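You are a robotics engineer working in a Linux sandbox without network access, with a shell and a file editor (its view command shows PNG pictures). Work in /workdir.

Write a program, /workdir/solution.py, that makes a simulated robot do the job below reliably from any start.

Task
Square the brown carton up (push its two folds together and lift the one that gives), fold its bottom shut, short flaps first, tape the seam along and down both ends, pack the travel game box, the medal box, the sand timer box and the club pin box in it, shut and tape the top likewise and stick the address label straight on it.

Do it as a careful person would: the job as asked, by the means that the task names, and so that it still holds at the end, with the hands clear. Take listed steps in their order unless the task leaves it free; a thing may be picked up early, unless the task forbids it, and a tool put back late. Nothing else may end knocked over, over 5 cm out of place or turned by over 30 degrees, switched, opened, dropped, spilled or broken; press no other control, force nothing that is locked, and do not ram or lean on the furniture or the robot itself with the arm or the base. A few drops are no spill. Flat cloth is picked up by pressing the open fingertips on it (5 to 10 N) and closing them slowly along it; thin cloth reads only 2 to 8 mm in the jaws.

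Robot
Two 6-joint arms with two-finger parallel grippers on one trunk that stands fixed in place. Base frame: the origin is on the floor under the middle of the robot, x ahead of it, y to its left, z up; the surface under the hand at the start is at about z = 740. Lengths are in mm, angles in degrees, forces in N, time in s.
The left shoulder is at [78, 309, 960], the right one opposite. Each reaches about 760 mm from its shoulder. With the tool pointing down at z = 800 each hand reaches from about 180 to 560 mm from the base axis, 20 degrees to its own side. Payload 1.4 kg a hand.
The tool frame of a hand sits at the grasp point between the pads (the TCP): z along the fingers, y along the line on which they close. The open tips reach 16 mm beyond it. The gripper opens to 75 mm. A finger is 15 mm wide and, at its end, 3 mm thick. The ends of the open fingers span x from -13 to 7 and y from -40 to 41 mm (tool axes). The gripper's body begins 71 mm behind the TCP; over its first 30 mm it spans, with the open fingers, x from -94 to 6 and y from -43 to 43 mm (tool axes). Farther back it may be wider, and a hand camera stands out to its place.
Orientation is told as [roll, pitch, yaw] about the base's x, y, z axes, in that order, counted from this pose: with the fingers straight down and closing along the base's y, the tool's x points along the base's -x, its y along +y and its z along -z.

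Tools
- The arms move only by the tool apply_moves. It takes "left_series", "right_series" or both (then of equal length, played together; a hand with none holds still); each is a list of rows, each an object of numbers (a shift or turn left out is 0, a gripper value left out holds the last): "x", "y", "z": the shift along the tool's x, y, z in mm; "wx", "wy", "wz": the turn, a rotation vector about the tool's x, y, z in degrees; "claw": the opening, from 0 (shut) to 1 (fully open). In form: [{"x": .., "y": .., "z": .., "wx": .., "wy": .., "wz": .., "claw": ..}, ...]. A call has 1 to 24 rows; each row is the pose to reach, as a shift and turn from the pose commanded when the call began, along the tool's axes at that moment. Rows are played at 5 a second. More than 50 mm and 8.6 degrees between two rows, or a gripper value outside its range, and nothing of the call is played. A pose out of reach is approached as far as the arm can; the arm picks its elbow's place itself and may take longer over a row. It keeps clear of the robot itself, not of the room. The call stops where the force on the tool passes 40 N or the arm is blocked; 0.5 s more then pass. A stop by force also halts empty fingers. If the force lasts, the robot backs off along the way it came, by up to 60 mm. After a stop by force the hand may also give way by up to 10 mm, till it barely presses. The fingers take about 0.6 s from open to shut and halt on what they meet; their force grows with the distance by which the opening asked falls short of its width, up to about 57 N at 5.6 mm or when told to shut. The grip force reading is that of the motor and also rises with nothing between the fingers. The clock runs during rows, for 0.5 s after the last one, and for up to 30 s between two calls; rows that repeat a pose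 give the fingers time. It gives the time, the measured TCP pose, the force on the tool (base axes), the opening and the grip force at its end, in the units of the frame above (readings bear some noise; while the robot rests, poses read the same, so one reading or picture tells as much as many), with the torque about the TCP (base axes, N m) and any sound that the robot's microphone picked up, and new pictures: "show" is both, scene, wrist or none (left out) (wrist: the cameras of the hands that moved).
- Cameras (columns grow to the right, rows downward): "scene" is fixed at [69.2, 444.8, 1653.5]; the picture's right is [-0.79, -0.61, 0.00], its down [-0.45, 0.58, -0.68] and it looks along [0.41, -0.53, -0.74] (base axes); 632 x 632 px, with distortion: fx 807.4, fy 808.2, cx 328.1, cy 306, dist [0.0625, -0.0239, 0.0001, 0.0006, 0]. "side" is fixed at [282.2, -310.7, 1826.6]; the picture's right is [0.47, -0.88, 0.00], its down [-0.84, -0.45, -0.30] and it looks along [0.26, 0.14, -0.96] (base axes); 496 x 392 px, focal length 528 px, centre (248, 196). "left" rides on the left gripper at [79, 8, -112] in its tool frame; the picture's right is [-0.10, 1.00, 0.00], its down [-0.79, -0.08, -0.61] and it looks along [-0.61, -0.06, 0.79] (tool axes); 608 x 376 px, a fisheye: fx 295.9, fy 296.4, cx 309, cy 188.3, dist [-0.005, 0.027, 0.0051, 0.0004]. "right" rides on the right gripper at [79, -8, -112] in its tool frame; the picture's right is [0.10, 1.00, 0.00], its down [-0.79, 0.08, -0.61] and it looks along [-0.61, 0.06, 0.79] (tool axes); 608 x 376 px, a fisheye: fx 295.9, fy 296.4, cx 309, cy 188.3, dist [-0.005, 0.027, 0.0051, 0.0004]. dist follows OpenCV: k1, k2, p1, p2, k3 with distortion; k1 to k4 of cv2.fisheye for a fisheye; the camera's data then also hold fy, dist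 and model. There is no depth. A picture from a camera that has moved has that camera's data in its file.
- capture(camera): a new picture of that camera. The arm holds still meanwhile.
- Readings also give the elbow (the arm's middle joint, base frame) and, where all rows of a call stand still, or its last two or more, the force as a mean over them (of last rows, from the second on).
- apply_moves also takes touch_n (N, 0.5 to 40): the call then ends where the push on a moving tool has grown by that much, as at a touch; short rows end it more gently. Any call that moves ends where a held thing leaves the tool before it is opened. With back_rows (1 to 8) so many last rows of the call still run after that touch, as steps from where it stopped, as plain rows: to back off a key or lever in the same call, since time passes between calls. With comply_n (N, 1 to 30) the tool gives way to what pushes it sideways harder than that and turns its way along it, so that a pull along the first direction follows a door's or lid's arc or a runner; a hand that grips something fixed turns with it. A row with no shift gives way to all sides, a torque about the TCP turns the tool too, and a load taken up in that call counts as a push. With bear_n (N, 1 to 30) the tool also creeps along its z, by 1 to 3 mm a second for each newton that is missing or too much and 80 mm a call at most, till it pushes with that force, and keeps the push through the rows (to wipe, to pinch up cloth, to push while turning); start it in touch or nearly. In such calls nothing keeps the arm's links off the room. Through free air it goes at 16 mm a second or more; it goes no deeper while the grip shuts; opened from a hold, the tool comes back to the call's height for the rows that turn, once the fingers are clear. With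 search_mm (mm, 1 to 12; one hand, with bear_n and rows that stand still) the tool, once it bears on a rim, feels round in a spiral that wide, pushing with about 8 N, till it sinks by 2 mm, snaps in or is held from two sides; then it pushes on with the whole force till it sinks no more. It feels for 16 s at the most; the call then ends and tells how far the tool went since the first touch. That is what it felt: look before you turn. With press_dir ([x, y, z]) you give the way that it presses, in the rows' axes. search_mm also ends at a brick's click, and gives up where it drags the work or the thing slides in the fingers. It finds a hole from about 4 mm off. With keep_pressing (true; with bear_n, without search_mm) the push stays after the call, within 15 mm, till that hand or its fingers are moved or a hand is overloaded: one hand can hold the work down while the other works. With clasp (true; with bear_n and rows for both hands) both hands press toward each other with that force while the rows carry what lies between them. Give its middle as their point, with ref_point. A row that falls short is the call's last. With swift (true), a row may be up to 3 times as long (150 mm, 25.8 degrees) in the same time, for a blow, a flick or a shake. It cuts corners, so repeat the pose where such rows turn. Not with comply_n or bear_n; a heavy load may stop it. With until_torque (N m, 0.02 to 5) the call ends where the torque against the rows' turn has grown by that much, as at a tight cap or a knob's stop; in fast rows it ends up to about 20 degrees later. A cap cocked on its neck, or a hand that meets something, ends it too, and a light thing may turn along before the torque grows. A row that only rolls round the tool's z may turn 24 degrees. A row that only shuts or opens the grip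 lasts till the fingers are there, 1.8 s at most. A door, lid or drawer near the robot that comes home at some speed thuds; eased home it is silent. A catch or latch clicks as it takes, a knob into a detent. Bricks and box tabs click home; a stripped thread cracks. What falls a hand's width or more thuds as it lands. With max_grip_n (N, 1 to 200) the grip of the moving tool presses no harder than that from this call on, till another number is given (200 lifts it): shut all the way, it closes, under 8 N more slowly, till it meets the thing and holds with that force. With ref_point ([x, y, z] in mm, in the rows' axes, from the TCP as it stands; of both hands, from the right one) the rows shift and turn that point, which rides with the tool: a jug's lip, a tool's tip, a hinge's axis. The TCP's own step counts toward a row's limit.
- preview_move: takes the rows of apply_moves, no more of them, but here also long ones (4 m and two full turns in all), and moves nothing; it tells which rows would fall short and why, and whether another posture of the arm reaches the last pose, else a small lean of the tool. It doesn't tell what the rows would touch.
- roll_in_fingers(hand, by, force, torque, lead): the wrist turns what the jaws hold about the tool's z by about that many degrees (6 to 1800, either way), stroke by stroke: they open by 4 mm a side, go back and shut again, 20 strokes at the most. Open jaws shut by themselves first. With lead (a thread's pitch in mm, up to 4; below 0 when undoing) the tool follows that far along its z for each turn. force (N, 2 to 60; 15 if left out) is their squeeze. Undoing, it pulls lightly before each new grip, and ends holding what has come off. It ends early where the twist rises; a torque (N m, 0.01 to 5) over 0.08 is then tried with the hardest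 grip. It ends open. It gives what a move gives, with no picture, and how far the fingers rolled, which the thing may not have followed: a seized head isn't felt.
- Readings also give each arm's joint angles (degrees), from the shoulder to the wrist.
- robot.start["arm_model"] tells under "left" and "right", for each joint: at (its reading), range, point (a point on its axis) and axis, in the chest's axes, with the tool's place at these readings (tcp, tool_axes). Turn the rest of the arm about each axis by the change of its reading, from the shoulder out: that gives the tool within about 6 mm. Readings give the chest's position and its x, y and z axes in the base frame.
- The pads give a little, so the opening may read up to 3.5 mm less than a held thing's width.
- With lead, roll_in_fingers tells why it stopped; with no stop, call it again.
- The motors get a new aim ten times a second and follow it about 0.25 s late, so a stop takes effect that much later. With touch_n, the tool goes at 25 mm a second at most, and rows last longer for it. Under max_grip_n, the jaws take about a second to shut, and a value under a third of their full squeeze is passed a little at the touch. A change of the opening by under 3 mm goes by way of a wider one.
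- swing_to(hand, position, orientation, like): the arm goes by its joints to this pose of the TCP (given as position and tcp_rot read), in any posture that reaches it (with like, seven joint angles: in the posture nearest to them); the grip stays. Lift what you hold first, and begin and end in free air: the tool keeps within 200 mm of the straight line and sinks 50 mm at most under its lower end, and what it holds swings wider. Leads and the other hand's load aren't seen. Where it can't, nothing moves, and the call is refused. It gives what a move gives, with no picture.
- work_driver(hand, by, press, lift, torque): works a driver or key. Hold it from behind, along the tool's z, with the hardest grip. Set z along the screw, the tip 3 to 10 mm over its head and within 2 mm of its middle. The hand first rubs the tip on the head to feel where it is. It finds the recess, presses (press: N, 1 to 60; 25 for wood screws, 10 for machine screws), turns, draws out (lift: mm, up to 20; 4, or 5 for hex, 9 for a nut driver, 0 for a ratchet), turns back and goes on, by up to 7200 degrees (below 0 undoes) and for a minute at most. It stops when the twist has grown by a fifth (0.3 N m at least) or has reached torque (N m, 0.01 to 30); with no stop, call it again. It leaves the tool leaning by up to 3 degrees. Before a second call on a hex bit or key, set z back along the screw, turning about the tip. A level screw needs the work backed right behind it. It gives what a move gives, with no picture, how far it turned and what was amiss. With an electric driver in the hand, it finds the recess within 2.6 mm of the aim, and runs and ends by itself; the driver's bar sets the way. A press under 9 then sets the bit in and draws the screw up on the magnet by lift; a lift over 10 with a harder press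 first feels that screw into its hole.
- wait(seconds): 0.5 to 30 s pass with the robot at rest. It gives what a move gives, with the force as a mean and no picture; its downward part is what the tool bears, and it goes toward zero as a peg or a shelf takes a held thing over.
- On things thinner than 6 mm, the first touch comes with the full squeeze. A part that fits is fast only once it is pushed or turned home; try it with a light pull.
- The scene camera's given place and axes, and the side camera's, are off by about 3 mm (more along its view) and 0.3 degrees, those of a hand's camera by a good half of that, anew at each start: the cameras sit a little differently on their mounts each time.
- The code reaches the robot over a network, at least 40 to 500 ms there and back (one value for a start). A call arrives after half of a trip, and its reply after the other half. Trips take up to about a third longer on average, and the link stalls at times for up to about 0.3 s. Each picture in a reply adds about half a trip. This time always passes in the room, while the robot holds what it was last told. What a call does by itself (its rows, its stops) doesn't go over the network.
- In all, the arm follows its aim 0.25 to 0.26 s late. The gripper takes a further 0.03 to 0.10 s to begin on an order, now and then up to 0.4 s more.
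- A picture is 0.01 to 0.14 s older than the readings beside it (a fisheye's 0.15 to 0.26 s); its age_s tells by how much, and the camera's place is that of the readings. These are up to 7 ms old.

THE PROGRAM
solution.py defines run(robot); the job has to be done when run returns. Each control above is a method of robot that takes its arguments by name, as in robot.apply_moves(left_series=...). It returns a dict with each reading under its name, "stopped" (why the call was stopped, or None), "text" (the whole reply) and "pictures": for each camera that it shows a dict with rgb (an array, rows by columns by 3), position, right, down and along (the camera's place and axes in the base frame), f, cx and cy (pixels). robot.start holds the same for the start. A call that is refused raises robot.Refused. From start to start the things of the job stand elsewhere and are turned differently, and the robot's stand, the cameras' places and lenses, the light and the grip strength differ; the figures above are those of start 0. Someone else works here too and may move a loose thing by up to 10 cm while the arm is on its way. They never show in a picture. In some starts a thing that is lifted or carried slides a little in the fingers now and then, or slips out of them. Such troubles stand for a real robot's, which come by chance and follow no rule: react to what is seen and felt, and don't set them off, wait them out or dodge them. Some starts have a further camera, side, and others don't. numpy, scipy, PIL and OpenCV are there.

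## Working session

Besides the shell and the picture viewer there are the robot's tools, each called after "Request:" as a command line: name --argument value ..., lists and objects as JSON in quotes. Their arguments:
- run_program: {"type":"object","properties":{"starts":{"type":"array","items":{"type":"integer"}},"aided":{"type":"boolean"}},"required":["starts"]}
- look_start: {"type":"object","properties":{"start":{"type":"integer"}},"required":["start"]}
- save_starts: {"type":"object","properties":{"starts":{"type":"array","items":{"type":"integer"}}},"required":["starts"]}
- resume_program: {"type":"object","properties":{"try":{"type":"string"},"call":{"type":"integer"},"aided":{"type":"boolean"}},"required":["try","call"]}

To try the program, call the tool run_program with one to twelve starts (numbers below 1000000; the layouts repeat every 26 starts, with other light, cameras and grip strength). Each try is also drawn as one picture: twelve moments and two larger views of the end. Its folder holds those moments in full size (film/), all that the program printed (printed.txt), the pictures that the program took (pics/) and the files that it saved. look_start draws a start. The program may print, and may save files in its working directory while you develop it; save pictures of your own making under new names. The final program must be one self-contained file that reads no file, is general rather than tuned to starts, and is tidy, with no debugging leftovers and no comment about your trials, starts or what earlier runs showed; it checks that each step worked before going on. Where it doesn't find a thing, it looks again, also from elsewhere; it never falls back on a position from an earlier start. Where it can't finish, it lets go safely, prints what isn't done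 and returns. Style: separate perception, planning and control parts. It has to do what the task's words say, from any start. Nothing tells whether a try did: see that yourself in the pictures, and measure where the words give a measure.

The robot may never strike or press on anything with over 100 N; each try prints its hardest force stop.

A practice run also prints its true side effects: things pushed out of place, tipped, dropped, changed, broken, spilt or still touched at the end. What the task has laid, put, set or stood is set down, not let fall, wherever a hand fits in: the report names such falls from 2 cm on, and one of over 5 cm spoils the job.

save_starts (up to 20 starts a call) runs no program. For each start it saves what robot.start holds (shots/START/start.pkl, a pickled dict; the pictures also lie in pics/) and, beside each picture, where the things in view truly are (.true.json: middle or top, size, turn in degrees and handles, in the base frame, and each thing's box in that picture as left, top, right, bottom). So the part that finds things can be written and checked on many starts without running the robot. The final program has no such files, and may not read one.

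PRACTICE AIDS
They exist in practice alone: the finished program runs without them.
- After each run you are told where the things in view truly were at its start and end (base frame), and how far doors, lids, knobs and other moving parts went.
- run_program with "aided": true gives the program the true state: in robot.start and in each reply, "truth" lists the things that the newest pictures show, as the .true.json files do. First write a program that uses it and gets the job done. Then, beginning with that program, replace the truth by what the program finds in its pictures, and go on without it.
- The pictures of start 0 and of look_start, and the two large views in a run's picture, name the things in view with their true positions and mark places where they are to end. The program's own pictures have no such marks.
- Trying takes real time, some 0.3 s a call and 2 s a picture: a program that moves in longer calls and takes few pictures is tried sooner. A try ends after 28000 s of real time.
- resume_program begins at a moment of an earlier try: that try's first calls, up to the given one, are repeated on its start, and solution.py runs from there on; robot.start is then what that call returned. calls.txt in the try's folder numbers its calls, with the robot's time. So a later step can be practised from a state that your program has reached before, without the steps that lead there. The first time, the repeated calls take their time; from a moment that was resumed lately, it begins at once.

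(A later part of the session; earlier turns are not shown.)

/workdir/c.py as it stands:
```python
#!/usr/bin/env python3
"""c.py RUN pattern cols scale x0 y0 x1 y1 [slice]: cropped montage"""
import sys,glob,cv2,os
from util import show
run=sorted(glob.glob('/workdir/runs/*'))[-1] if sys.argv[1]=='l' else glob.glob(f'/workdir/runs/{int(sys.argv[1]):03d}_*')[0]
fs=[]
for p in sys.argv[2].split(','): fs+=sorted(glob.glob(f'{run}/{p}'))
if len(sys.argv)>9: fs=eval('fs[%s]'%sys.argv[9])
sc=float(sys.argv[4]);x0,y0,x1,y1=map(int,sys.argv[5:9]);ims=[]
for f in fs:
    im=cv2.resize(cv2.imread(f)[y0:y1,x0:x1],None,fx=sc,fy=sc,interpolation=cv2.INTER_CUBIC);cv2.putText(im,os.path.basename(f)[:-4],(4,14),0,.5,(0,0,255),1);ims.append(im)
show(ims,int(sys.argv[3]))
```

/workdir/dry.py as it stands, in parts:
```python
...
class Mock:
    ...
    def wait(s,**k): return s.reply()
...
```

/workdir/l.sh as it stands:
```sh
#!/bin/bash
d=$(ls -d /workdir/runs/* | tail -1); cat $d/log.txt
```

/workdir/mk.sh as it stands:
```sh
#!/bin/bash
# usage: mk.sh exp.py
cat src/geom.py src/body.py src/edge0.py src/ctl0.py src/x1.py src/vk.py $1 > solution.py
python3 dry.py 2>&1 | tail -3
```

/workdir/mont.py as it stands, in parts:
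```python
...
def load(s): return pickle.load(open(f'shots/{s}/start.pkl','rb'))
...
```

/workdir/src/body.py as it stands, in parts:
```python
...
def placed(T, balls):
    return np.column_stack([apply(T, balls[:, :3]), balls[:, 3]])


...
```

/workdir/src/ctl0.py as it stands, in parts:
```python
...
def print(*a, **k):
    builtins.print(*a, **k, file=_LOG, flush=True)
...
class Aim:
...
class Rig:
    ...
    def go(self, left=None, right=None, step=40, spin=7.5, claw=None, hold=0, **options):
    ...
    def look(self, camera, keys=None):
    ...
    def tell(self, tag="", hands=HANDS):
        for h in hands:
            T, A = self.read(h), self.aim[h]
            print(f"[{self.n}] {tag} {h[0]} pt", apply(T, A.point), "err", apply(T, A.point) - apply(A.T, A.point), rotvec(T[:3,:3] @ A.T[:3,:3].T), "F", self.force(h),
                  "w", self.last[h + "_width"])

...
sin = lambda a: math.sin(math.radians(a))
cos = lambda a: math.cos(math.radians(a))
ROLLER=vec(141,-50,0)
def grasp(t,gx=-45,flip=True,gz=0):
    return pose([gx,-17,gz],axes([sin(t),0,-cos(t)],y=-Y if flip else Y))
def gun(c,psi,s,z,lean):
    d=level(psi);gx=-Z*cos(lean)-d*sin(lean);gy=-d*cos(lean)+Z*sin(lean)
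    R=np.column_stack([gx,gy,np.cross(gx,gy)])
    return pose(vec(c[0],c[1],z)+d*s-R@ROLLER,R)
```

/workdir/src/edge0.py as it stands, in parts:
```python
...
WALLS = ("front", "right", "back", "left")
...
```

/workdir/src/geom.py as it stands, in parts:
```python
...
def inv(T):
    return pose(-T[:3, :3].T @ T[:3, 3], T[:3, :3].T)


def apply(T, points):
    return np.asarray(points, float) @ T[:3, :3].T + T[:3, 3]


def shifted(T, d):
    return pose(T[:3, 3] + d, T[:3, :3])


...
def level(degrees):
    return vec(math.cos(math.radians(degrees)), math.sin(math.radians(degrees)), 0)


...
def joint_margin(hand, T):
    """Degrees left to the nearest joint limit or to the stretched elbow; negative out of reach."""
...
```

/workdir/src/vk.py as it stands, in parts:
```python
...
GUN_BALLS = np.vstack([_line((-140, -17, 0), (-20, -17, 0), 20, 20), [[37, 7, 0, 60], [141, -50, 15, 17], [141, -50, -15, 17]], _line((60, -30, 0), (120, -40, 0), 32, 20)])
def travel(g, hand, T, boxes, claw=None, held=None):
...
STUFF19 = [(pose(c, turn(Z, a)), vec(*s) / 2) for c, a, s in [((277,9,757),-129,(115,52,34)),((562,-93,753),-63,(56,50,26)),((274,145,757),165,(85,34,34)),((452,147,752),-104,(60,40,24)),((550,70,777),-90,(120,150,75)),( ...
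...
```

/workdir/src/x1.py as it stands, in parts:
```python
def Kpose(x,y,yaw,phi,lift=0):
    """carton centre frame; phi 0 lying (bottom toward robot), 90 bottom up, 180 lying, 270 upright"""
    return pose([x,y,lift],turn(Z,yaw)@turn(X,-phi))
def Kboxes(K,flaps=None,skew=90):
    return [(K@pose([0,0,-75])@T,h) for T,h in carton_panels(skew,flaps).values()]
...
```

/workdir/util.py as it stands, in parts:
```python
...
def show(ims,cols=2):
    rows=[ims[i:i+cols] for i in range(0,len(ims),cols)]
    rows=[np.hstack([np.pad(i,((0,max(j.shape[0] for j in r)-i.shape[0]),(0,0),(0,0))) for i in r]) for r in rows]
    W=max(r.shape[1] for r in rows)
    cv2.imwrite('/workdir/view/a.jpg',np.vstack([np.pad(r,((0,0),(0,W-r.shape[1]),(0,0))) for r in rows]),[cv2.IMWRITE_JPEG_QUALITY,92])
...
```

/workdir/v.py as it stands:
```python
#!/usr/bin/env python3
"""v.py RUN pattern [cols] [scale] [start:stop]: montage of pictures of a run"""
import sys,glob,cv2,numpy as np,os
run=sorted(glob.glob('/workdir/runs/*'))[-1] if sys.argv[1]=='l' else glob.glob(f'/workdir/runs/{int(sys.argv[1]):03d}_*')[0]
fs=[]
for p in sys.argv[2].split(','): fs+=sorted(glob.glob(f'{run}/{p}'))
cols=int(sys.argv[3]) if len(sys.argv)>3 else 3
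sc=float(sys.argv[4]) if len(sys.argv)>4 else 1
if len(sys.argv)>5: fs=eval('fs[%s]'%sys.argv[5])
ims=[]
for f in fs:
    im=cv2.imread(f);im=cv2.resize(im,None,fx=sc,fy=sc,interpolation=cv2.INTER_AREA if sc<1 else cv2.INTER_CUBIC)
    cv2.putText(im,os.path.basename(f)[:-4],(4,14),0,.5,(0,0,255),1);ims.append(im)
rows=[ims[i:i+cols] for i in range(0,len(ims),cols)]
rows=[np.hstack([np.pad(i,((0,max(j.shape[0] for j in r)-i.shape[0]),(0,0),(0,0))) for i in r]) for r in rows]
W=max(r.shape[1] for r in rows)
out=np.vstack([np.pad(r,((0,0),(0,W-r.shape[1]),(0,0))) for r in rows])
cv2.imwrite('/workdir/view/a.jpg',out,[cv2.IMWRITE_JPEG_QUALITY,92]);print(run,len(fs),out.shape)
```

```bash
cd /workdir; ./l.sh
```

```text
114 l e[ 0.3 -2.5  8. ] F[0.2 0.  0.8] r e[0.7 0.3 0.7] F[ 0.5  0.1 -0.2]
115 l e[0.3 0.6 0.3] F[0.1 0.2 0.6] r e[ 1.6 -0.6  1.2] F[ 0.5  0.1 -0.1]
116 l e[ 2.9  2.9 -6.9] F[-2.  -2.1 -0.4] r e[-1.  -0.1 -1.4] F[ 2.6  2.  -0.2]
117 l e[2.7 1.9 0.9] F[-3.4 -2.1 -0.6] r e[-1.5 -0.7 -1.5] F[ 3.6  2.7 -0. ]
  [118] T: c@[362, -220, 866] yaw -51 tilt 90 z[816, 917]; back bottom=10.3; front bottom=3.5; left bottom=87.6; right bottom=95.8
119 l e[ 1.9 -0.2  3.2] F[-4.3 -3.1 -1.3] r e[-1.5 -1.  -1.8] F[4.1 3.4 0.1]
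120 l e[-4.3 -3.5  4.5] F[-4.5 -3.4 -1.7] r e[-1.1 -0.8 -1.3] F[3.8 3.1 0.2]
121 l e[-9.1 -6.8  7.1] F[-5.3 -4.2 -2.4] r e[-0.3  0.5 -1.8] F[ 4.7  3.7 -1. ]
  [122] T: c@[360, -222, 866] yaw -51 tilt 90 z[816, 917]; back bottom=20.8; front bottom=5.9; left bottom=87.6; right bottom=95.8
123 l e[0.1 0.7 3.2] F[-4.6 -2.6 -2.8] r e[-0.3  0.7 -1.5] F[ 5.   3.7 -1.9]
124 l e[-2.4 -1.7  2.6] F[-3.9 -2.4 -3.5] r e[-0.5  0.2 -1.2] F[ 4.3  3.2 -2.1]
125 l e[-3.6 -2.8  1.4] F[-3.2 -2.3 -4.1] r e[-0.7  0.5 -1. ] F[ 3.7  2.7 -2.4]
  [126] T: c@[360, -222, 866] yaw -51 tilt 90 z[816, 917]; back bottom=60.2; front bottom=6.0; left bottom=87.6; right bottom=95.8
127 l e[-2.6 -2.5  2.5] F[-2.7 -1.2 -4.2] r e[-0.1  0.8  0.5] F[ 2.9  2.  -2.4]
128 l e[-3.8 -3.6 -0.4] F[-2.1 -1.5 -4.6] r e[1.6 1.6 3.1] F[ 1.8  1.4 -1.9]
129 l e[-3.1 -3.2  1.4] F[-2.  -1.7 -4.6] r e[1.9 1.5 3.6] F[ 1.2  0.9 -1.4]
  [130] T: c@[360, -222, 866] yaw -51 tilt 90 z[816, 917]; back bottom=85.7; front bottom=2.7; left bottom=89.2; right bottom=95.8
  [132] T: c@[360, -222, 866] yaw -51 tilt 90 z[816, 917]; back bottom=86.5; front bottom=2.7; left bottom=89.3; right bottom=95.7
  [134] T: c@[360, -221, 866] yaw -51 tilt 90 z[816, 917]; back bottom=50.6; front bottom=1.5; left bottom=87.7; right bottom=95.7
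135 l e[0.6 0.9 0.1] F[0.  0.2 0.2] r e[-0.1  0.4  3.2] F[-1.6 -1.2  1.7]
136 l e[ 0.2 -2.5  6.4] F[0.2 0.1 0.6] r e[ 1.8  0.1 -0. ] F[ 0.1 -0.3  0.2]
137 l e[2.2 0.7 1.1] F[-1.9 -1.3  0.5] r e[-2.8 -1.6 -4.7] F[ 2.2  1.6 -0.3]
138 l e[2.7 1.5 0.5] F[-3.3 -1.5  0.7] r e[-3.5 -1.8 -6.8] F[ 3.9  2.8 -1.8]
  [139] T: c@[361, -223, 872] yaw -50 tilt 92 z[821, 923]; back bottom=50.6; front bottom=10.0; left bottom=87.6; right bottom=95.7
140 l e[ 3.2  2.3 -2. ] F[-3.9 -2.5  0.7] r e[-2.5 -1.  -5.6] F[ 5.4  3.9 -3.6]
141 l e[ 2.6  2.  -2.8] F[-3.5 -2.4  0.6] r e[-0.9 -0.3 -1.5] F[ 5.2  3.8 -4.2]
142 l e[ 1.6  1.5 -3.1] F[-3.  -2.1  0.2] r e[0.5 0.8 0.8] F[ 5.   3.7 -5.4]
  [143] T: c@[361, -221, 866] yaw -51 tilt 90 z[816, 917]; back bottom=50.6; front bottom=34.6; left bottom=88.3; right bottom=95.7
144 l e[ 1.6  1.7 -3.4] F[-3.  -2.2  0. ] r e[0.2 0.1 3.5] F[ 3.9  3.3 -5.7]
145 l e[1.2 1.7 1.2] F[-2.  -1.   0.4] r e[2.5 1.6 3.3] F[ 3.9  3.  -7.3]
146 l e[ 0.4  0.9 -1.2] F[-0.7 -0.7  0.1] r e[2.9 2.2 5.7] F[ 2.5  2.2 -7. ]
  [147] T: c@[361, -221, 866] yaw -51 tilt 90 z[816, 917]; back bottom=50.6; front bottom=71.5; left bottom=89.2; right bottom=95.7
148 l e[-1.  -0.9  2.1] F[0.  0.4 0.2] r e[5.  2.5 7.6] F[ 1.3  1.5 -6.5]
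149 l e[-7.  -4.5  3.2] F[-0.   1.   0.4] r e[3.9 2.2 2.8] F[ 1.9  1.8 -8.1]
150 l e[-4.4 -4.   3. ] F[0.3 0.4 0.3] r e[1.  0.6 1.3] F[ 1.1  1.2 -7.6]
  [151] T: c@[361, -221, 866] yaw -51 tilt 90 z[816, 917]; back bottom=50.6; front bottom=90.3; left bottom=90.0; right bottom=95.7
  [153] T: c@[361, -221, 866] yaw -51 tilt 90 z[816, 917]; back bottom=50.6; front bottom=90.3; left bottom=90.0; right bottom=95.7
  [155] T: c@[361, -221, 866] yaw -51 tilt 90 z[816, 917]; back bottom=50.5; front bottom=53.2; left bottom=90.0; right bottom=95.7
travel left 2 9
  [158] T: c@[361, -221, 866] yaw -51 tilt 90 z[816, 917]; back bottom=50.5; front bottom=53.2; left bottom=90.0; right bottom=95.7
[159] hold l pt [ 373.  -112.9  928.2] err [ 1.2 -0.3  6.2] [-0.1 -0.5  0.1] F [ 1.  -2.  -9.6] w 74.9
  [160] T: c@[360, -222, 866] yaw -50 tilt 90 z[816, 917]; back bottom=79.4; front bottom=81.5; left bottom=90.0; right bottom=95.7
[161] hold l pt [ 370.7 -111.8  919.5] err [-1.1  0.8 -2.5] [ 0.3 -0.1 -0. ] F [ -0.3  -0.3 -12.4] w 74.9
  [162] T: c@[360, -222, 866] yaw -50 tilt 90 z[816, 917]; back bottom=89.3; front bottom=89.9; left bottom=89.9; right bottom=95.7
travel right 2 27
[165] at gun l pt [ 370.4 -111.4  918.8] err [-1.4  1.2 -3.2] [ 0.4 -0.1 -0. ] F [ -0.3  -0.2 -12.4] w 74.9
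[165] at gun r pt [ 371.1 -610.5  833.7] err [0.4 0.4 1.6] [ 0.1 -0.1  0.3] F [ 0.6 -0.3 -0.6] w 52.8
[167] shut r pt [ 374.6 -615.7  758.2] err [ 4.  -4.8  6. ] [-1.  -0.4 -0.2] F [ 0.6  0.4 -0.9] w 21.8
  [169] T: c@[360, -222, 866] yaw -50 tilt 90 z[816, 917]; back bottom=89.9; front bottom=90.3; left bottom=90.0; right bottom=95.7; red tape gun@[413, -583, 950] yaw 10 tilt 4 z[911, 990]
  [170] T: c@[360, -222, 866] yaw -50 tilt 90 z[816, 917]; red tape gun@[413, -583, 950] yaw 10 tilt 4 z[911, 990]
```

```bash
cd /workdir
cat exp/e7.py exp/e8.py exp/e9.py exp/e10.py; ls runs/033*/pics | tail -5; ls runs/01[6-9]*/pics runs/020*/pics | head -80; ./v.py 33 'pics/*right.png,pics/*left.png,pics/*scene.png' 3 0.9
```

```text
def run(robot):
    g = Rig(robot)
    G=pose([414,-586,769],turn(Z,10))
    H=grasp(30,-55,gz=-3)
    g.joints(right=shifted(G@H,130*Z),claw={"right":0.7})
    g.go(right=shifted(G@H,50*Z)); g.look("right",["gun"])
    g.go(right=G@H,step=15,hold=2); g.tell("at",["right"]); g.look("right",["gun"])
    g.grip("right",0); g.tell("shut",["right"]); g.look("side",["gun"])
    g.go(right=shifted(G@H,100*Z),step=15,hold=3); g.tell("up",["right"]); g.look("side",["gun"]); g.look("right",["gun"])
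    print(solve_arm("right",g.cmd["right"])[0]-g.q("right"))
    g.go(right=shifted(G@H,200*Z))
    g.joints(right=gun((450,-300),90,0,860,20)@H, left=viewpoint("left",(480,0,880),(450,-300,900))[1],hold=3); g.tell("use",["right"])
    print(solve_arm("right",g.cmd["right"])[0]-g.q("right"))
    print(g.read("right")@inv(H))
    g.look("side",["gun"]); g.look("scene",["gun"]); g.look("left",["gun"]); g.look("right",["gun"])
    print([t for t in g.seen["truth"] if "gun" in t["name"]])
def run(robot):
    g = Rig(robot,state=(16,17))
    H=grasp(30,-55,gz=-3)
    g.load["right"]=(3.9,apply(inv(H),[20,0,0]))
    P=apply(inv(H),ROLLER)
    A=lambda y,z,lean,f=(0,0,0): Aim(gun((400,0),90,y,z,lean)@H,f,P)
    L=lambda z,f=0: tip([400,-110,z],[0.3,-0.5,-0.8],x=[-1,0,0],force=(0,0,-f))
    g.joints(left=L(830).T,claw={"left":0})
    g.go(left=L(750,8),right=A(-410,800,30),hold=3,step=20); g.tell("above")
    g.go(right=A(-410,764,30),step=8); g.tell("touch",["right"])
    g.go(right=A(-410,764,30,(0,0,-8)),step=8); g.tell("press",["right"]); g.look("scene",["gun"])
    for y in (-380,-340,-300):
        g.go(right=A(y,764,30,(0,2,-8)),step=8); g.tell("roll",["right"]); g.look("scene",["gun"])
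    g.go(right=A(-300,800,30),step=8); g.tell("lift",["right"]); g.look("scene",["gun"]);g.look("side")
    g.go(right=A(-330,830,0),step=8); g.tell("lift",["right"]); g.look("scene",["gun"])
    g.go(right=A(-300,860,-20),step=8); g.tell("lift",["right"]); g.look("scene",["gun"])
    print([t for t in g.seen["truth"] if "tape" in t["name"]])
def run(robot):
    g = Rig(robot,state=(17,19))
    H=grasp(30,-55,gz=-3)
    g.load["right"]=(4.2,apply(inv(H),[20,0,0]))
    P=apply(inv(H),ROLLER)
    A=lambda y,z,lean,f=(0,0,0): Aim(gun((400,0),90,y,z,lean)@H,f,P)
    for lean in (50,5,-20,-36,-46):
        print("LEAN",lean)
        y=-400 if lean>0 else -380
        g.go(right=A(y,800,lean),step=30)
        g.go(right=[A(y,766,lean),A(y,764,lean,(0,0,-14))],step=8,hold=3); g.tell("press",["right"])
        g.go(right=A(y+60,764,lean,(0,0,-12)),step=8); g.tell("roll",["right"])
        g.go(right=A(y+70,800,lean),step=8); g.tell("lift",["right"]); g.look("scene",["gun"]); g.look("side")
    print([t for t in g.seen["truth"] if "tape" in t["name"]])
def run(robot):
    g = Rig(robot,state=(17,19))
    H=grasp(30,-55,gz=-3)
    g.load["right"]=(4.2,apply(inv(H),[20,0,0]))
    P=apply(inv(H),ROLLER)
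    A=lambda x,y,z,lean,f=(0,0,0),psi=90: Aim(gun((x,y),psi,0,z,lean)@H,f,P)
    L=lambda z,f=0: tip([300,-110,z],[0.3,-0.5,-0.8],x=[-1,0,0],force=(0,0,-f))
    def test(x,y,lean,psi=90,n=60,z=764):
        d=level(psi)*n
        g.go(right=A(x,y,800,lean,psi=psi),step=30)
        g.go(right=[A(x,y,z+2,lean,psi=psi),A(x,y,z,lean,(0,0,-10),psi)],step=8,hold=3); g.tell("press",["right"])
        g.go(right=A(x+d[0],y+d[1],z,lean,(0,0,-10),psi),step=8); g.tell("roll",["right"])
        g.go(right=A(x+d[0],y+d[1],800,lean,psi=psi),step=8); g.tell("lift",["right"]); g.look("scene",["gun"]); g.look("side")
    test(500,-420,30)
    test(440,-560,30,z=752)
    g.go(left=shifted(g.aim["left"].T,[0,150,150]))
    test(400,-200,20,120,z=761)
    print([t for t in g.seen["truth"] if "tape" in t["name"]])
214_side.png
215_scene.json
215_scene.png
216_right.json
216_right.png
runs/016_start19/pics:
000_left.json
000_left.png
000_right.json
000_right.png
000_scene.json
000_scene.png
000_side.json
000_side.png
004_right.json
004_right.png
006_right.json
006_right.png
009_side.json
009_side.png
011_side.json
011_side.png
012_right.json
012_right.png
018_side.json
018_side.png
019_scene.json
019_scene.png
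020_left.json
020_left.png
021_right.json
021_right.png

runs/017_start19/pics:
022_right.json
022_right.png
029_scene.json
029_scene.png
031_scene.json
031_scene.png
033_scene.json
033_scene.png
035_scene.json
035_scene.png
037_scene.json
037_scene.png
038_side.json
038_side.png
040_scene.json
040_scene.png
042_scene.json
042_scene.png

runs/018_start19/pics:
033_scene.json
033_scene.png
034_side.json
034_side.png
041_scene.json
041_scene.png
042_side.json
042_side.png
049_scene.json
049_scene.png
050_side.json
050_side.png
057_scene.json
057_scene.png
058_side.json
058_side.png
065_scene.json
065_scene.png
066_side.json
066_side.png

runs/019_start19/pics:
033_scene.json
033_scene.png
034_side.json
034_side.png
041_scene.json
041_scene.png
042_side.json
042_side.png
050_scene.json
/workdir/runs/033_start19 3 (569, 1663, 3)
```

View /workdir/view/a.jpg

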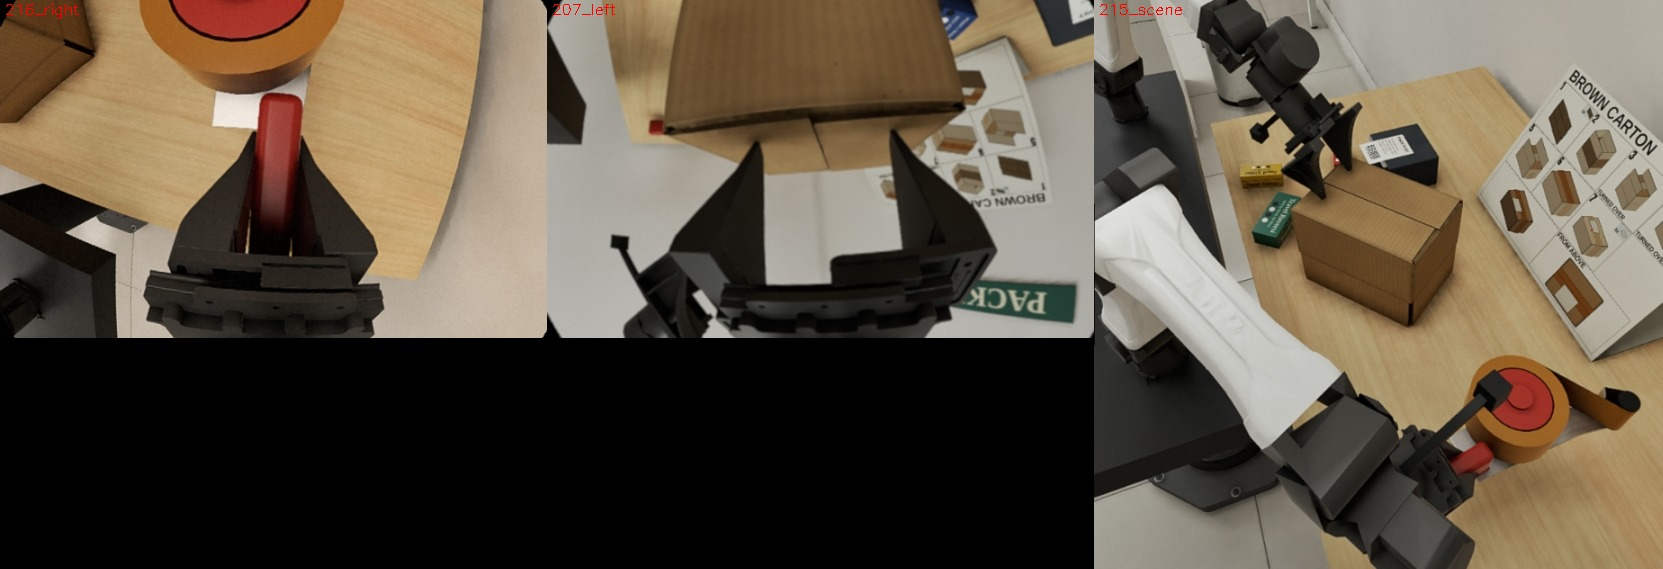

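```bash
cd /workdir; python3 - <<'EOF'
from util import *
ims=[]
for f,(x0,y0,x1,y1),s in [('runs/033_start19/pics/215_scene.png',(400,380,632,560),3),('runs/016_start19/pics/020_left.png',(150,0,500,376),1.5),('runs/033_start19/pics/212_side.png' if os.path.exists('runs/033_start19/pics/212_side.png') else sorted(glob.glob('runs/033_start19/pics/*side.png'))[-3],(90,30,230,160),4)]:
    im=cv2.imread(f)[y0:y1,x0:x1]; im=(255*(im/255.)**0.7).astype(np.uint8); ims.append(cv2.resize(im,None,fx=s,fy=s,interpolation=cv2.INTER_CUBIC))
show(ims,3)
EOF
```

```text
(no output)
```

View /workdir/view/a.jpg

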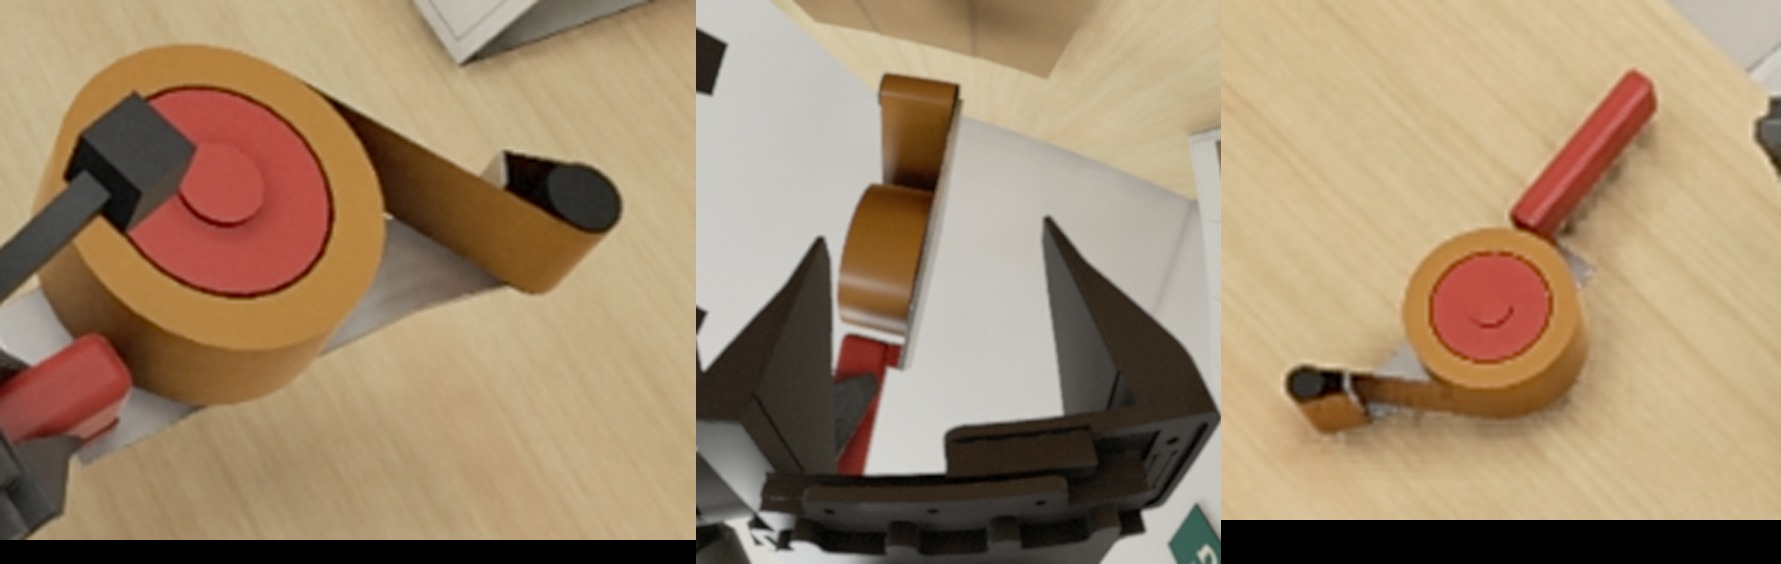

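```bash
cd /workdir; cat > exp/e23.py <<'EOF'
C0=(420,-172); PSI=129.5; TOP=920.5
H=grasp(30,-55,gz=-3); P=apply(inv(H),ROLLER); D=level(PSI)
def roll_at(s,z,lean,f=(0,0)):
    return Aim(gun(C0,PSI,s,z,lean)@H,D*f[0]+Z*f[1],P)
def tapes(g): print([t for t in g.seen["truth"] if "tape" in t["name"] and "gun" not in t["name"]])
def run(robot):
    g = Rig(robot, state=(33,171))
    KEY=["bottom flap","gun"]
    g.load["right"]=(4.2,apply(inv(H),[20,0,0]))
    K=Kpose(420,-172,-50,90,866)
    for s,z in ((-170,868),(-126,868),(-126,920),(-100,933),(0,933),(113,933),(126,868)):
        print(s,z,[int(joint_margin("right",roll_at(s,z,l).T)) for l in range(-30,91,15)])
    BX=Kboxes(K,{(w,-1):90 for w in WALLS})+STUFF19
    travel(g,"right",roll_at(-165,868,0).T,BX,held=placed(inv(H),GUN_BALLS)); g.tell("pre",["right"])
    g.look("scene",KEY)
    g.go(right=[roll_at(-130,868,0),roll_at(-126,868,0,(5,0))],step=8,hold=2); g.tell("press"); g.look("scene",KEY); tapes(g)
    g.go(right=[roll_at(-126,895,0,(5,1))],step=6,hold=1); g.tell("up"); g.look("scene",KEY); tapes(g)
    g.go(right=[roll_at(-126,TOP,0,(5,1))]+[roll_at(-113.5-12.5*cos(a),TOP+12.5*sin(a),0,(5*cos(a)+sin(a),-6*sin(a))) for a in (30,60,90)],step=6,hold=1); g.tell("corner"); g.look("scene",KEY); tapes(g)
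    g.go(right=[roll_at(-70,TOP+12.5,10,(1,-8))],step=6,hold=1); g.tell("top"); g.look("scene",KEY); tapes(g)
    g.go(right=[roll_at(-20,TOP+12.5,10,(1,-8))],step=6,hold=1); g.tell("top"); g.look("scene",KEY); tapes(g); g.look("side"); g.look("left"); g.look("right")
EOF
./mk.sh exp/e23.py; head -12 dry.log
```

```text
    def tapes(g): print([t for t in g.seen["truth"] if "tape" in t["name"] and "gun" not in t["name"]])
                                    ~~~~~~^^^^^^^^^
KeyError: 'truth'
-170 868 [-90, 21, 43, 55, 55, 38, 24, 15, -23]
-126 868 [6, 35, 46, 60, 51, 36, 24, 16, -22]
-126 920 [-90, 24, 43, 56, 63, 47, 32, 20, -5]
-100 933 [-90, 29, 43, 54, 64, 49, 35, 23, 0]
0 933 [30, 42, 50, 56, 62, 52, 35, 24, 6]
113 933 [39, 54, 53, 54, 51, 34, 21, 11, 6]
126 868 [40, 54, 54, 53, 49, 32, 20, 10, 5]
travel right 3 28
[173] pre r pt [ 296.6 -155.6  987.4] err [-262.4  158.5  -68.6] [-23.   56.3 -31.8] F [24.  27.9 14.2] w 74.9
  [174] T: 
[175] press l pt [315.2 112.8 937.2] err [-56.6 225.3  15.2] [22.9 42.2 44.7] F [ 11.9 -18.8 -69.5] w 74.9
[175] press r pt [ 123.3 -136.6  907.8] err [-376.9  132.6   39.8] [-23.   56.3 -31.8] F [ 90.6 -12.3 120.2] w 74.9
```

```bash
cd /workdir; sed -i 's/g.seen\["truth"\]/g.seen.get("truth",[])/' exp/e23.py; ./mk.sh exp/e23.py
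```

```text
dry ok
```

Request:
resume_program --try "033_start19" --call 171 --aided true

```text
start 19: the program ran to its end; ended at 436 s after 16 calls; force stops 0; side effects: prize carton back bottom is still touched; prize carton front bottom is still touched; prize gun is still touched; picture: runs/034_start19/film.png
truly, at the start (base frame, mm): brown carton middle [385.0, -185.0, 742.0], turned -90.0 degrees; travel game box middle [277.0, 9.0, 757.0], turned -129.0 degrees; brown carton inside top [340.0, -185.0, 818.0], turned -90.0 degrees; medal box middle [562.0, -93.0, 753.0], turned -63.0 degrees; sand timer box middle [274.0, 145.0, 757.0], turned 165.0 degrees; club pin box middle [452.0, 147.0, 752.0], turned -104.0 degrees; address label middle [526.0, 70.0, 815.0], turned -90.0 degrees; brown carton left bottom flap middle [300.0, -150.0, 748.0], turned to 0.0 degrees (shut 90.0, open 0.0); brown carton front bottom flap middle [296.0, -185.0, 742.0], turned to 0.0 degrees (shut 90.0, open 0.0); brown carton left wall middle [385.0, -150.0, 748.0], turned to 2.0 degrees (shut 90.0, open 0.0); label feeder middle [561.0, 70.0, 777.0], turned -90.0 degrees; brown carton left top flap middle [470.0, -150.0, 748.0], turned to 0.0 degrees (shut 90.0, open 0.0); brown carton back bottom flap middle [296.0, -335.0, 751.0], turned to 0.0 degrees (shut 90.0, open 0.0); brown carton front top flap middle [474.0, -185.0, 742.0], turned to 0.0 degrees (shut 90.0, open 0.0); brown carton back wall middle [385.0, -335.0, 751.0], turned to 178.0 degrees (shut 90.0, open 0.0); brown carton right bottom flap middle [300.0, -370.0, 744.0], turned to -0.0 degrees (shut 90.0, open 0.0)
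truly, at the end (base frame, mm): brown carton middle [355.0, -216.0, 872.0], turned -51.0 degrees; travel game box middle [277.0, 9.0, 757.0], turned -129.0 degrees; brown carton inside top [413.0, -166.0, 916.0], turned -51.0 degrees; medal box middle [562.0, -93.0, 753.0], turned -63.0 degrees; sand timer box middle [274.0, 145.0, 757.0], turned 165.0 degrees; club pin box middle [452.0, 147.0, 752.0], turned -104.0 degrees; address label middle [526.0, 70.0, 815.0], turned -90.0 degrees; brown carton left bottom flap middle [367.0, -112.0, 915.0], turned to 90.0 degrees (shut 90.0, open 0.0); brown carton left wall middle [346.0, -84.0, 866.0], turned to 87.5 degrees (shut 90.0, open 0.0); red tape gun middle [478.0, -267.0, 1060.0], turned -66.0 degrees; brown carton front bottom flap middle [383.0, -190.0, 922.0], turned to 90.3 degrees (shut 90.0, open 0.0); brown carton back bottom flap middle [447.0, -146.0, 923.0], turned to 90.1 degrees (shut 90.0, open 0.0); brown carton back wall middle [478.0, -124.0, 872.0], turned to 92.5 degrees (shut 90.0, open 0.0); brown carton left top flap middle [349.0, -87.0, 781.0], turned to -0.0 degrees (shut 90.0, open 0.0); brown carton right bottom flap middle [463.0, -224.0, 919.0], turned to 95.7 degrees (shut 90.0, open 0.0); brown carton back top flap middle [480.0, -128.0, 783.0], turned to 1.0 degrees (shut 90.0, open 0.0)
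truly, parts that move: brown carton left bottom flap turns from 90 (shut) to 0 (open) degrees: 0 at the start, 0 to 90 on the way, 90 at the end; brown carton front bottom flap turns from 90 (shut) to 0 (open) degrees: 0 at the start, 0 to 90.3 on the way, 90.3 at the end; brown carton left wall turns from 90 (shut) to 0 (open) degrees: 2 at the start, 2 to 87.7 on the way, 87.5 at the end; brown carton left top flap turns from 90 (shut) to 0 (open) degrees: 0 at the start, 0 to 0 on the way, -0 at the end; brown carton back bottom flap turns from 90 (shut) to 0 (open) degrees: 0 at the start, 0 to 90.3 on the way, 90.1 at the end; brown carton front top flap turns from 90 (shut) to 0 (open) degrees: 0 at the start, 0 to 2.8 on the way, 1.1 at the end; brown carton back wall turns from 90 (shut) to 0 (open) degrees: 178 at the start, 92.3 to 178 on the way, 92.5 at the end; brown carton right bottom flap turns from 90 (shut) to 0 (open) degrees: -0 at the start, -0 to 95.8 on the way, 95.7 at the end
```

```bash
cd /workdir; ./l.sh | tail -n +8; ./c.py l 'pics/*scene.png' 3 1.4 150 100 520 420
```

```text
travel right 3 28
[173] pre r pt [ 558.6 -315.6 1056.3] err [-0.4 -1.6  0.3] [-0.2  0.2 -0.5] F [ 0.6  0.5 -0.1] w 21.8
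  [174] T: c@[360, -222, 866] yaw -50 tilt 90 z[816, 917]; back bottom=90.1; front bottom=90.3; left bottom=90.0; right bottom=95.7; red tape gun@[561, -338, 1001] yaw 56 tilt 91 z[846, 1155]
[175] press l pt [ 370.3 -111.4  918.8] err [-1.5  1.1 -3.2] [ 0.4 -0.   0. ] F [ -0.3  -0.2 -12.4] w 74.9
[175] press r pt [ 495.1 -268.5  866.3] err [-5.   0.7 -1.7] [ 0.4  1.1 -0.1] F [-2.5  4.  -0.1] w 21.8
  [176] T: c@[360, -222, 866] yaw -50 tilt 90 z[816, 917]; back bottom=90.1; front bottom=90.3; left bottom=90.0; right bottom=95.7; red tape gun@[537, -310, 999] yaw 53 tilt 91 z[845, 1153]
[]
  TEXT ['heard: rip']
[177] up l pt [ 371.  -110.9  918.8] err [-0.8  1.7 -3.2] [ 0.4 -0.   0.1] F [ -0.4  -0.2 -12.4] w 74.9
[177] up r pt [ 496.  -268.1  897.1] err [-4.1  1.1  2.1] [ 0.4  0.6 -0.3] F [-2.2  4.3 -0.3] w 21.8
  [178] T: c@[360, -222, 866] yaw -50 tilt 90 z[816, 917]; back bottom=90.2; front bottom=90.3; left bottom=90.0; right bottom=95.7; red tape gun@[536, -309, 1031] yaw 36 tilt 91 z[876, 1185]
[]
  TEXT ['heard: rip']
[179] corner l pt [ 370.8 -110.6  918.6] err [-1.   2.  -3.4] [0.4 0.1 0.1] F [ -0.3  -0.3 -12.4] w 74.9
[179] corner r pt [ 483.8 -280.6  907.9] err [ -8.4 -21.  -25.1] [-2.8  3.5 -1.3] F [-1.1  1.4 -0.4] w 21.8
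  [180] T: c@[360, -222, 866] yaw -50 tilt 90 z[816, 917]; back bottom=90.2; front bottom=90.3; left bottom=90.0; right bottom=95.7; red tape gun@[528, -313, 1040] yaw -135 tilt 87 z[884, 1195]
[]
[181] top l pt [ 370.6 -110.3  918.3] err [-1.2  2.3 -3.7] [0.5 0.1 0.1] F [ -0.3  -0.4 -12.4] w 74.9
[181] top r pt [ 470.2 -284.   906.1] err [  5.7 -58.  -26.9] [-7.7  1.6 -3.7] F [-4.3  4.   0.5] w 21.8
  [182] T: c@[360, -221, 867] yaw -50 tilt 90 z[816, 918]; back bottom=90.3; front bottom=90.3; left bottom=90.0; right bottom=95.7; red tape gun@[497, -287, 1047] yaw -71 tilt 85 z[880, 1213]
[]
[183] top l pt [ 365.5 -104.   919.3] err [-6.3  8.6 -2.7] [1.6 1.1 0.1] F [  1.9  -3.1 -15. ] w 74.9
[183] top r pt [ 457.1 -272.9  916.4] err [ 24.4 -85.5 -16.6] [-12.3  -1.4  -5. ] F [-5.7  6.5  0.2] w 22.1
  [184] T: c@[355, -216, 872] yaw -51 tilt 90 z[816, 928]; back bottom=90.1; front bottom=90.3; left bottom=90.0; right bottom=95.7; red tape gun@[478, -267, 1060] yaw -66 tilt 86 z[893, 1227]
[]
```

View /workdir/view/a.jpg

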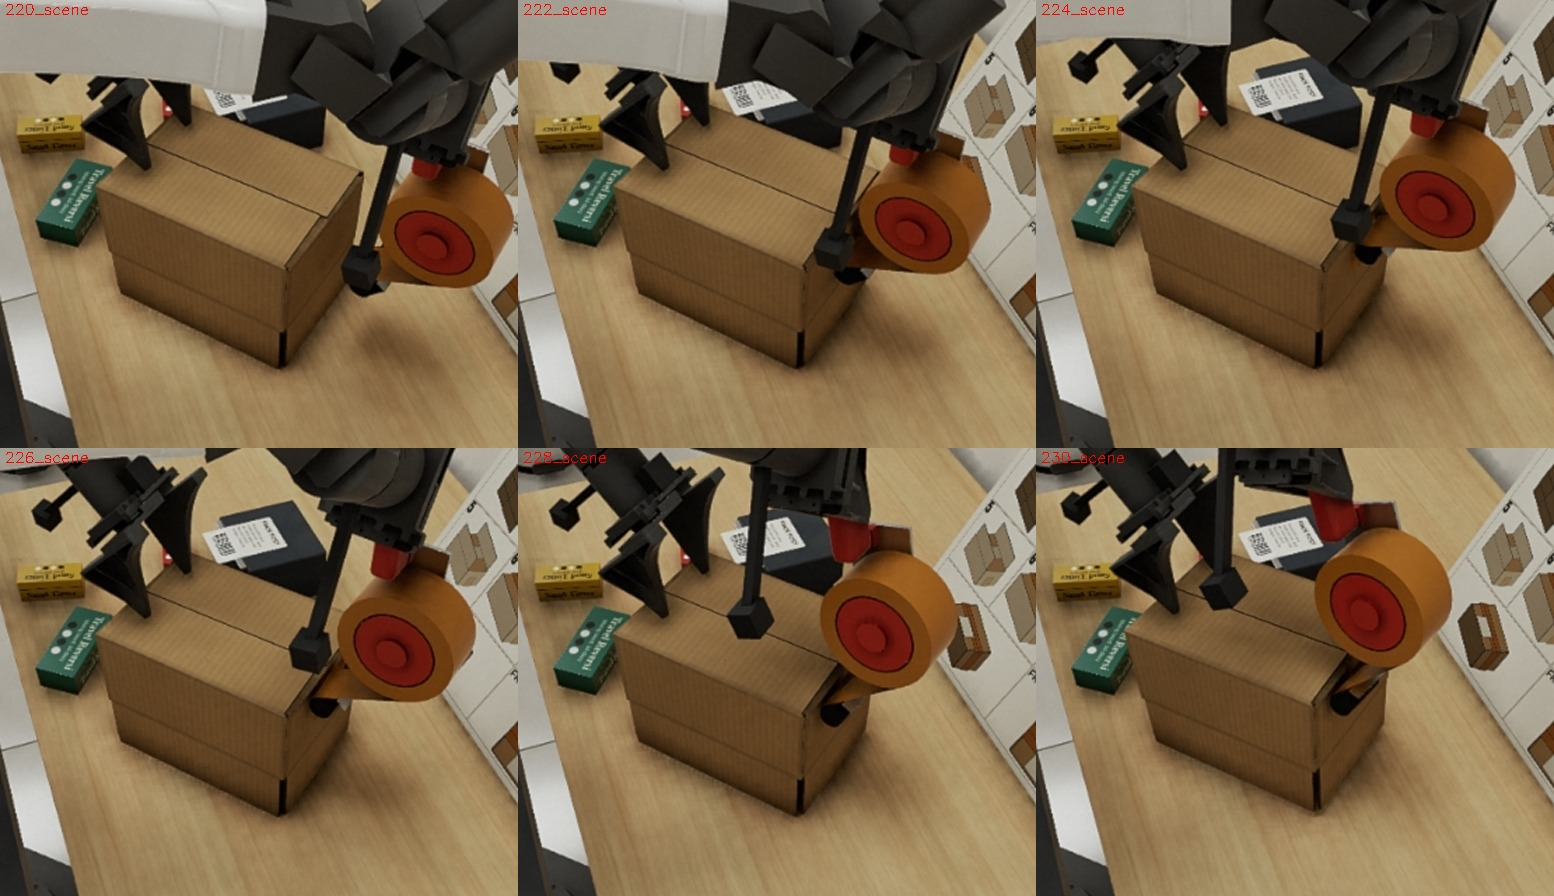

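```bash
cd /workdir
cat > exp/e24.py <<'EOF'
C0=(420,-172); PSI=129.5; TOP=920.5
H=grasp(30,-55,gz=-3); P=apply(inv(H),ROLLER); D=level(PSI); N=np.cross(Z,D)
def roll_at(s,z,lean,f=(0,0)):
    return Aim(gun(C0,PSI,s,z,lean)@H,D*f[0]+Z*f[1],P)
def tapes(g): print([t for t in g.seen.get("truth",[]) if "tape" in t["name"] and "gun" not in t["name"]])
def run(robot):
    g = Rig(robot, state=(34,177))
    KEY=["bottom flap"]
    g.load["right"]=(4.2,apply(inv(H),[20,0,0]))
    K=Kpose(420,-172,-50,90,866)
    g.go(right=[roll_at(-126,TOP-8,0,(4,1)),roll_at(-126,TOP+5,0,(0,1)),roll_at(-124,TOP+24,0,(0,1))],step=6,hold=1); g.tell("corner"); g.look("scene",KEY)
    g.go(right=[roll_at(-100,TOP+24,0,(1,0)),roll_at(-95,TOP+12.5,0,(1,0)),roll_at(-95,TOP+12.5,0,(1,-6))],step=6,hold=1); g.tell("top"); g.look("scene",KEY); tapes(g)
    g.go(right=[roll_at(-50,TOP+12.5,0,(1,-6))],step=6,hold=1); g.tell("top"); g.look("scene",KEY); tapes(g)
    g.go(right=[roll_at(20,TOP+12.5,-5,(1,-6))],step=6,hold=1); g.tell("top"); g.look("scene",KEY); tapes(g); g.look("side"); g.look("left"); g.look("right")
    A=g.aim["left"]
    g.go(left=[Aim(A.T),Aim(shifted(A.T,Z*30+D*30))],step=8); g.look("scene",KEY); g.wait(10); g.look("scene",KEY)
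EOF
./mk.sh exp/e24.py
```

```text
dry ok
```

Request:
resume_program --try "034_start19" --call 177 --aided true

```text
start 19: the program ran to its end; ended at 456 s after 15 calls; force stops 0; side effects: prize gun is still touched; picture: runs/035_start19/film.png
truly, at the start (base frame, mm): brown carton middle [385.0, -185.0, 742.0], turned -90.0 degrees; travel game box middle [277.0, 9.0, 757.0], turned -129.0 degrees; brown carton inside top [340.0, -185.0, 818.0], turned -90.0 degrees; medal box middle [562.0, -93.0, 753.0], turned -63.0 degrees; sand timer box middle [274.0, 145.0, 757.0], turned 165.0 degrees; club pin box middle [452.0, 147.0, 752.0], turned -104.0 degrees; address label middle [526.0, 70.0, 815.0], turned -90.0 degrees; brown carton left bottom flap middle [300.0, -150.0, 748.0], turned to 0.0 degrees (shut 90.0, open 0.0); brown carton front bottom flap middle [296.0, -185.0, 742.0], turned to 0.0 degrees (shut 90.0, open 0.0); brown carton left wall middle [385.0, -150.0, 748.0], turned to 2.0 degrees (shut 90.0, open 0.0); label feeder middle [561.0, 70.0, 777.0], turned -90.0 degrees; brown carton left top flap middle [470.0, -150.0, 748.0], turned to 0.0 degrees (shut 90.0, open 0.0); brown carton back bottom flap middle [296.0, -335.0, 751.0], turned to 0.0 degrees (shut 90.0, open 0.0); brown carton front top flap middle [474.0, -185.0, 742.0], turned to 0.0 degrees (shut 90.0, open 0.0); brown carton back wall middle [385.0, -335.0, 751.0], turned to 178.0 degrees (shut 90.0, open 0.0); brown carton right bottom flap middle [300.0, -370.0, 744.0], turned to -0.0 degrees (shut 90.0, open 0.0)
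truly, at the end (base frame, mm): brown carton middle [360.0, -222.0, 866.0], turned -50.0 degrees; travel game box middle [277.0, 9.0, 757.0], turned -129.0 degrees; brown carton inside top [419.0, -173.0, 911.0], turned -50.0 degrees; medal box middle [562.0, -93.0, 753.0], turned -63.0 degrees; sand timer box middle [274.0, 145.0, 757.0], turned 165.0 degrees; club pin box middle [452.0, 147.0, 752.0], turned -104.0 degrees; address label middle [526.0, 70.0, 815.0], turned -90.0 degrees; brown carton left bottom flap middle [373.0, -119.0, 913.0], turned to 90.1 degrees (shut 90.0, open 0.0); red tape gun middle [448.0, -201.0, 1066.0], turned 138.0 degrees; brown carton left wall middle [350.0, -89.0, 866.0], turned to 87.4 degrees (shut 90.0, open 0.0); brown carton front bottom flap middle [390.0, -197.0, 917.0], turned to 90.3 degrees (shut 90.0, open 0.0); brown carton back bottom flap middle [453.0, -153.0, 917.0], turned to 90.3 degrees (shut 90.0, open 0.0); brown carton back wall middle [483.0, -129.0, 866.0], turned to 92.6 degrees (shut 90.0, open 0.0); brown carton left top flap middle [350.0, -89.0, 782.0], turned to -0.0 degrees (shut 90.0, open 0.0); brown carton right bottom flap middle [470.0, -231.0, 909.0], turned to 95.7 degrees (shut 90.0, open 0.0); brown carton front top flap middle [361.0, -221.0, 778.0], turned to 1.1 degrees (shut 90.0, open 0.0)
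truly, parts that move: brown carton left bottom flap turns from 90 (shut) to 0 (open) degrees: 0 at the start, 0 to 90.1 on the way, 90.1 at the end; brown carton front bottom flap turns from 90 (shut) to 0 (open) degrees: 0 at the start, 0 to 90.3 on the way, 90.3 at the end; brown carton left wall turns from 90 (shut) to 0 (open) degrees: 2 at the start, 2 to 87.4 on the way, 87.4 at the end; brown carton left top flap turns from 90 (shut) to 0 (open) degrees: 0 at the start, 0 to 0 on the way, -0 at the end; brown carton back bottom flap turns from 90 (shut) to 0 (open) degrees: 0 at the start, 0 to 90.3 on the way, 90.3 at the end; brown carton front top flap turns from 90 (shut) to 0 (open) degrees: 0 at the start, 0 to 1.1 on the way, 1.1 at the end; brown carton back wall turns from 90 (shut) to 0 (open) degrees: 178 at the start, 92.6 to 178 on the way, 92.6 at the end; brown carton right bottom flap turns from 90 (shut) to 0 (open) degrees: -0 at the start, -0 to 95.7 on the way, 95.7 at the end
```

```bash
cd /workdir; ./l.sh ; ./c.py l 'pics/*scene.png' 3 1.4 150 100 520 420
```

```text
  TEXT ['heard: rip']
[178] corner l pt [ 371.  -110.9  918.8] err [-0.8  1.7 -3.2] [ 0.4 -0.   0.1] F [ -0.4  -0.2 -12.4] w 74.9
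[178] corner r pt [ 502.9 -266.8  951.6] err [4.  0.9 7.1] [ 0.2 -1.2  0.2] F [ 0.3  0.2 -0.7] w 21.8
  [179] T: c@[360, -222, 866] yaw -50 tilt 90 z[816, 917]; back bottom=90.2; front bottom=90.3; left bottom=90.0; right bottom=95.7
  TEXT ['heard: rip']
[180] top l pt [ 371.  -110.9  918.8] err [-0.8  1.7 -3.2] [ 0.4 -0.   0.1] F [ -0.4  -0.2 -12.4] w 74.9
[180] top r pt [ 467.3 -235.5  930.9] err [-13.2   9.8  -2.1] [1.5 2.3 0.5] F [-0.1  0.5 -6. ] w 21.8
  [181] T: c@[360, -222, 866] yaw -50 tilt 90 z[816, 917]; back bottom=90.3; front bottom=90.3; left bottom=90.0; right bottom=95.7
[]
  TEXT ['heard: rip']
[182] top l pt [ 371.  -110.9  918.8] err [-0.8  1.7 -3.2] [ 0.4 -0.   0.1] F [ -0.4  -0.2 -12.4] w 74.9
[182] top r pt [ 445.2 -206.7  930.3] err [-6.6  3.9 -2.7] [0.8 1.5 0.4] F [-0.5  0.5 -5.6] w 21.8
  [183] T: c@[360, -222, 866] yaw -50 tilt 90 z[816, 917]; back bottom=90.3; front bottom=90.3; left bottom=90.0; right bottom=95.7
[]
  TEXT ['heard: rip, rip']
[184] top l pt [ 371.  -110.9  918.8] err [-0.8  1.7 -3.2] [ 0.4 -0.   0.1] F [ -0.4  -0.2 -12.4] w 74.9
[184] top r pt [ 401.4 -154.3  931.2] err [-5.9  2.2 -1.8] [0.4 1.1 0.3] F [-0.4  0.8 -5.8] w 21.8
  [185] T: c@[360, -222, 866] yaw -50 tilt 90 z[816, 917]; back bottom=90.3; front bottom=90.3; left bottom=90.1; right bottom=95.7
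[]
  [190] T: c@[360, -222, 866] yaw -50 tilt 90 z[816, 917]; back bottom=90.3; front bottom=90.3; left bottom=90.1; right bottom=95.7
  [192] T: c@[360, -222, 866] yaw -50 tilt 90 z[816, 917]; back bottom=90.3; front bottom=90.3; left bottom=90.1; right bottom=95.7
```

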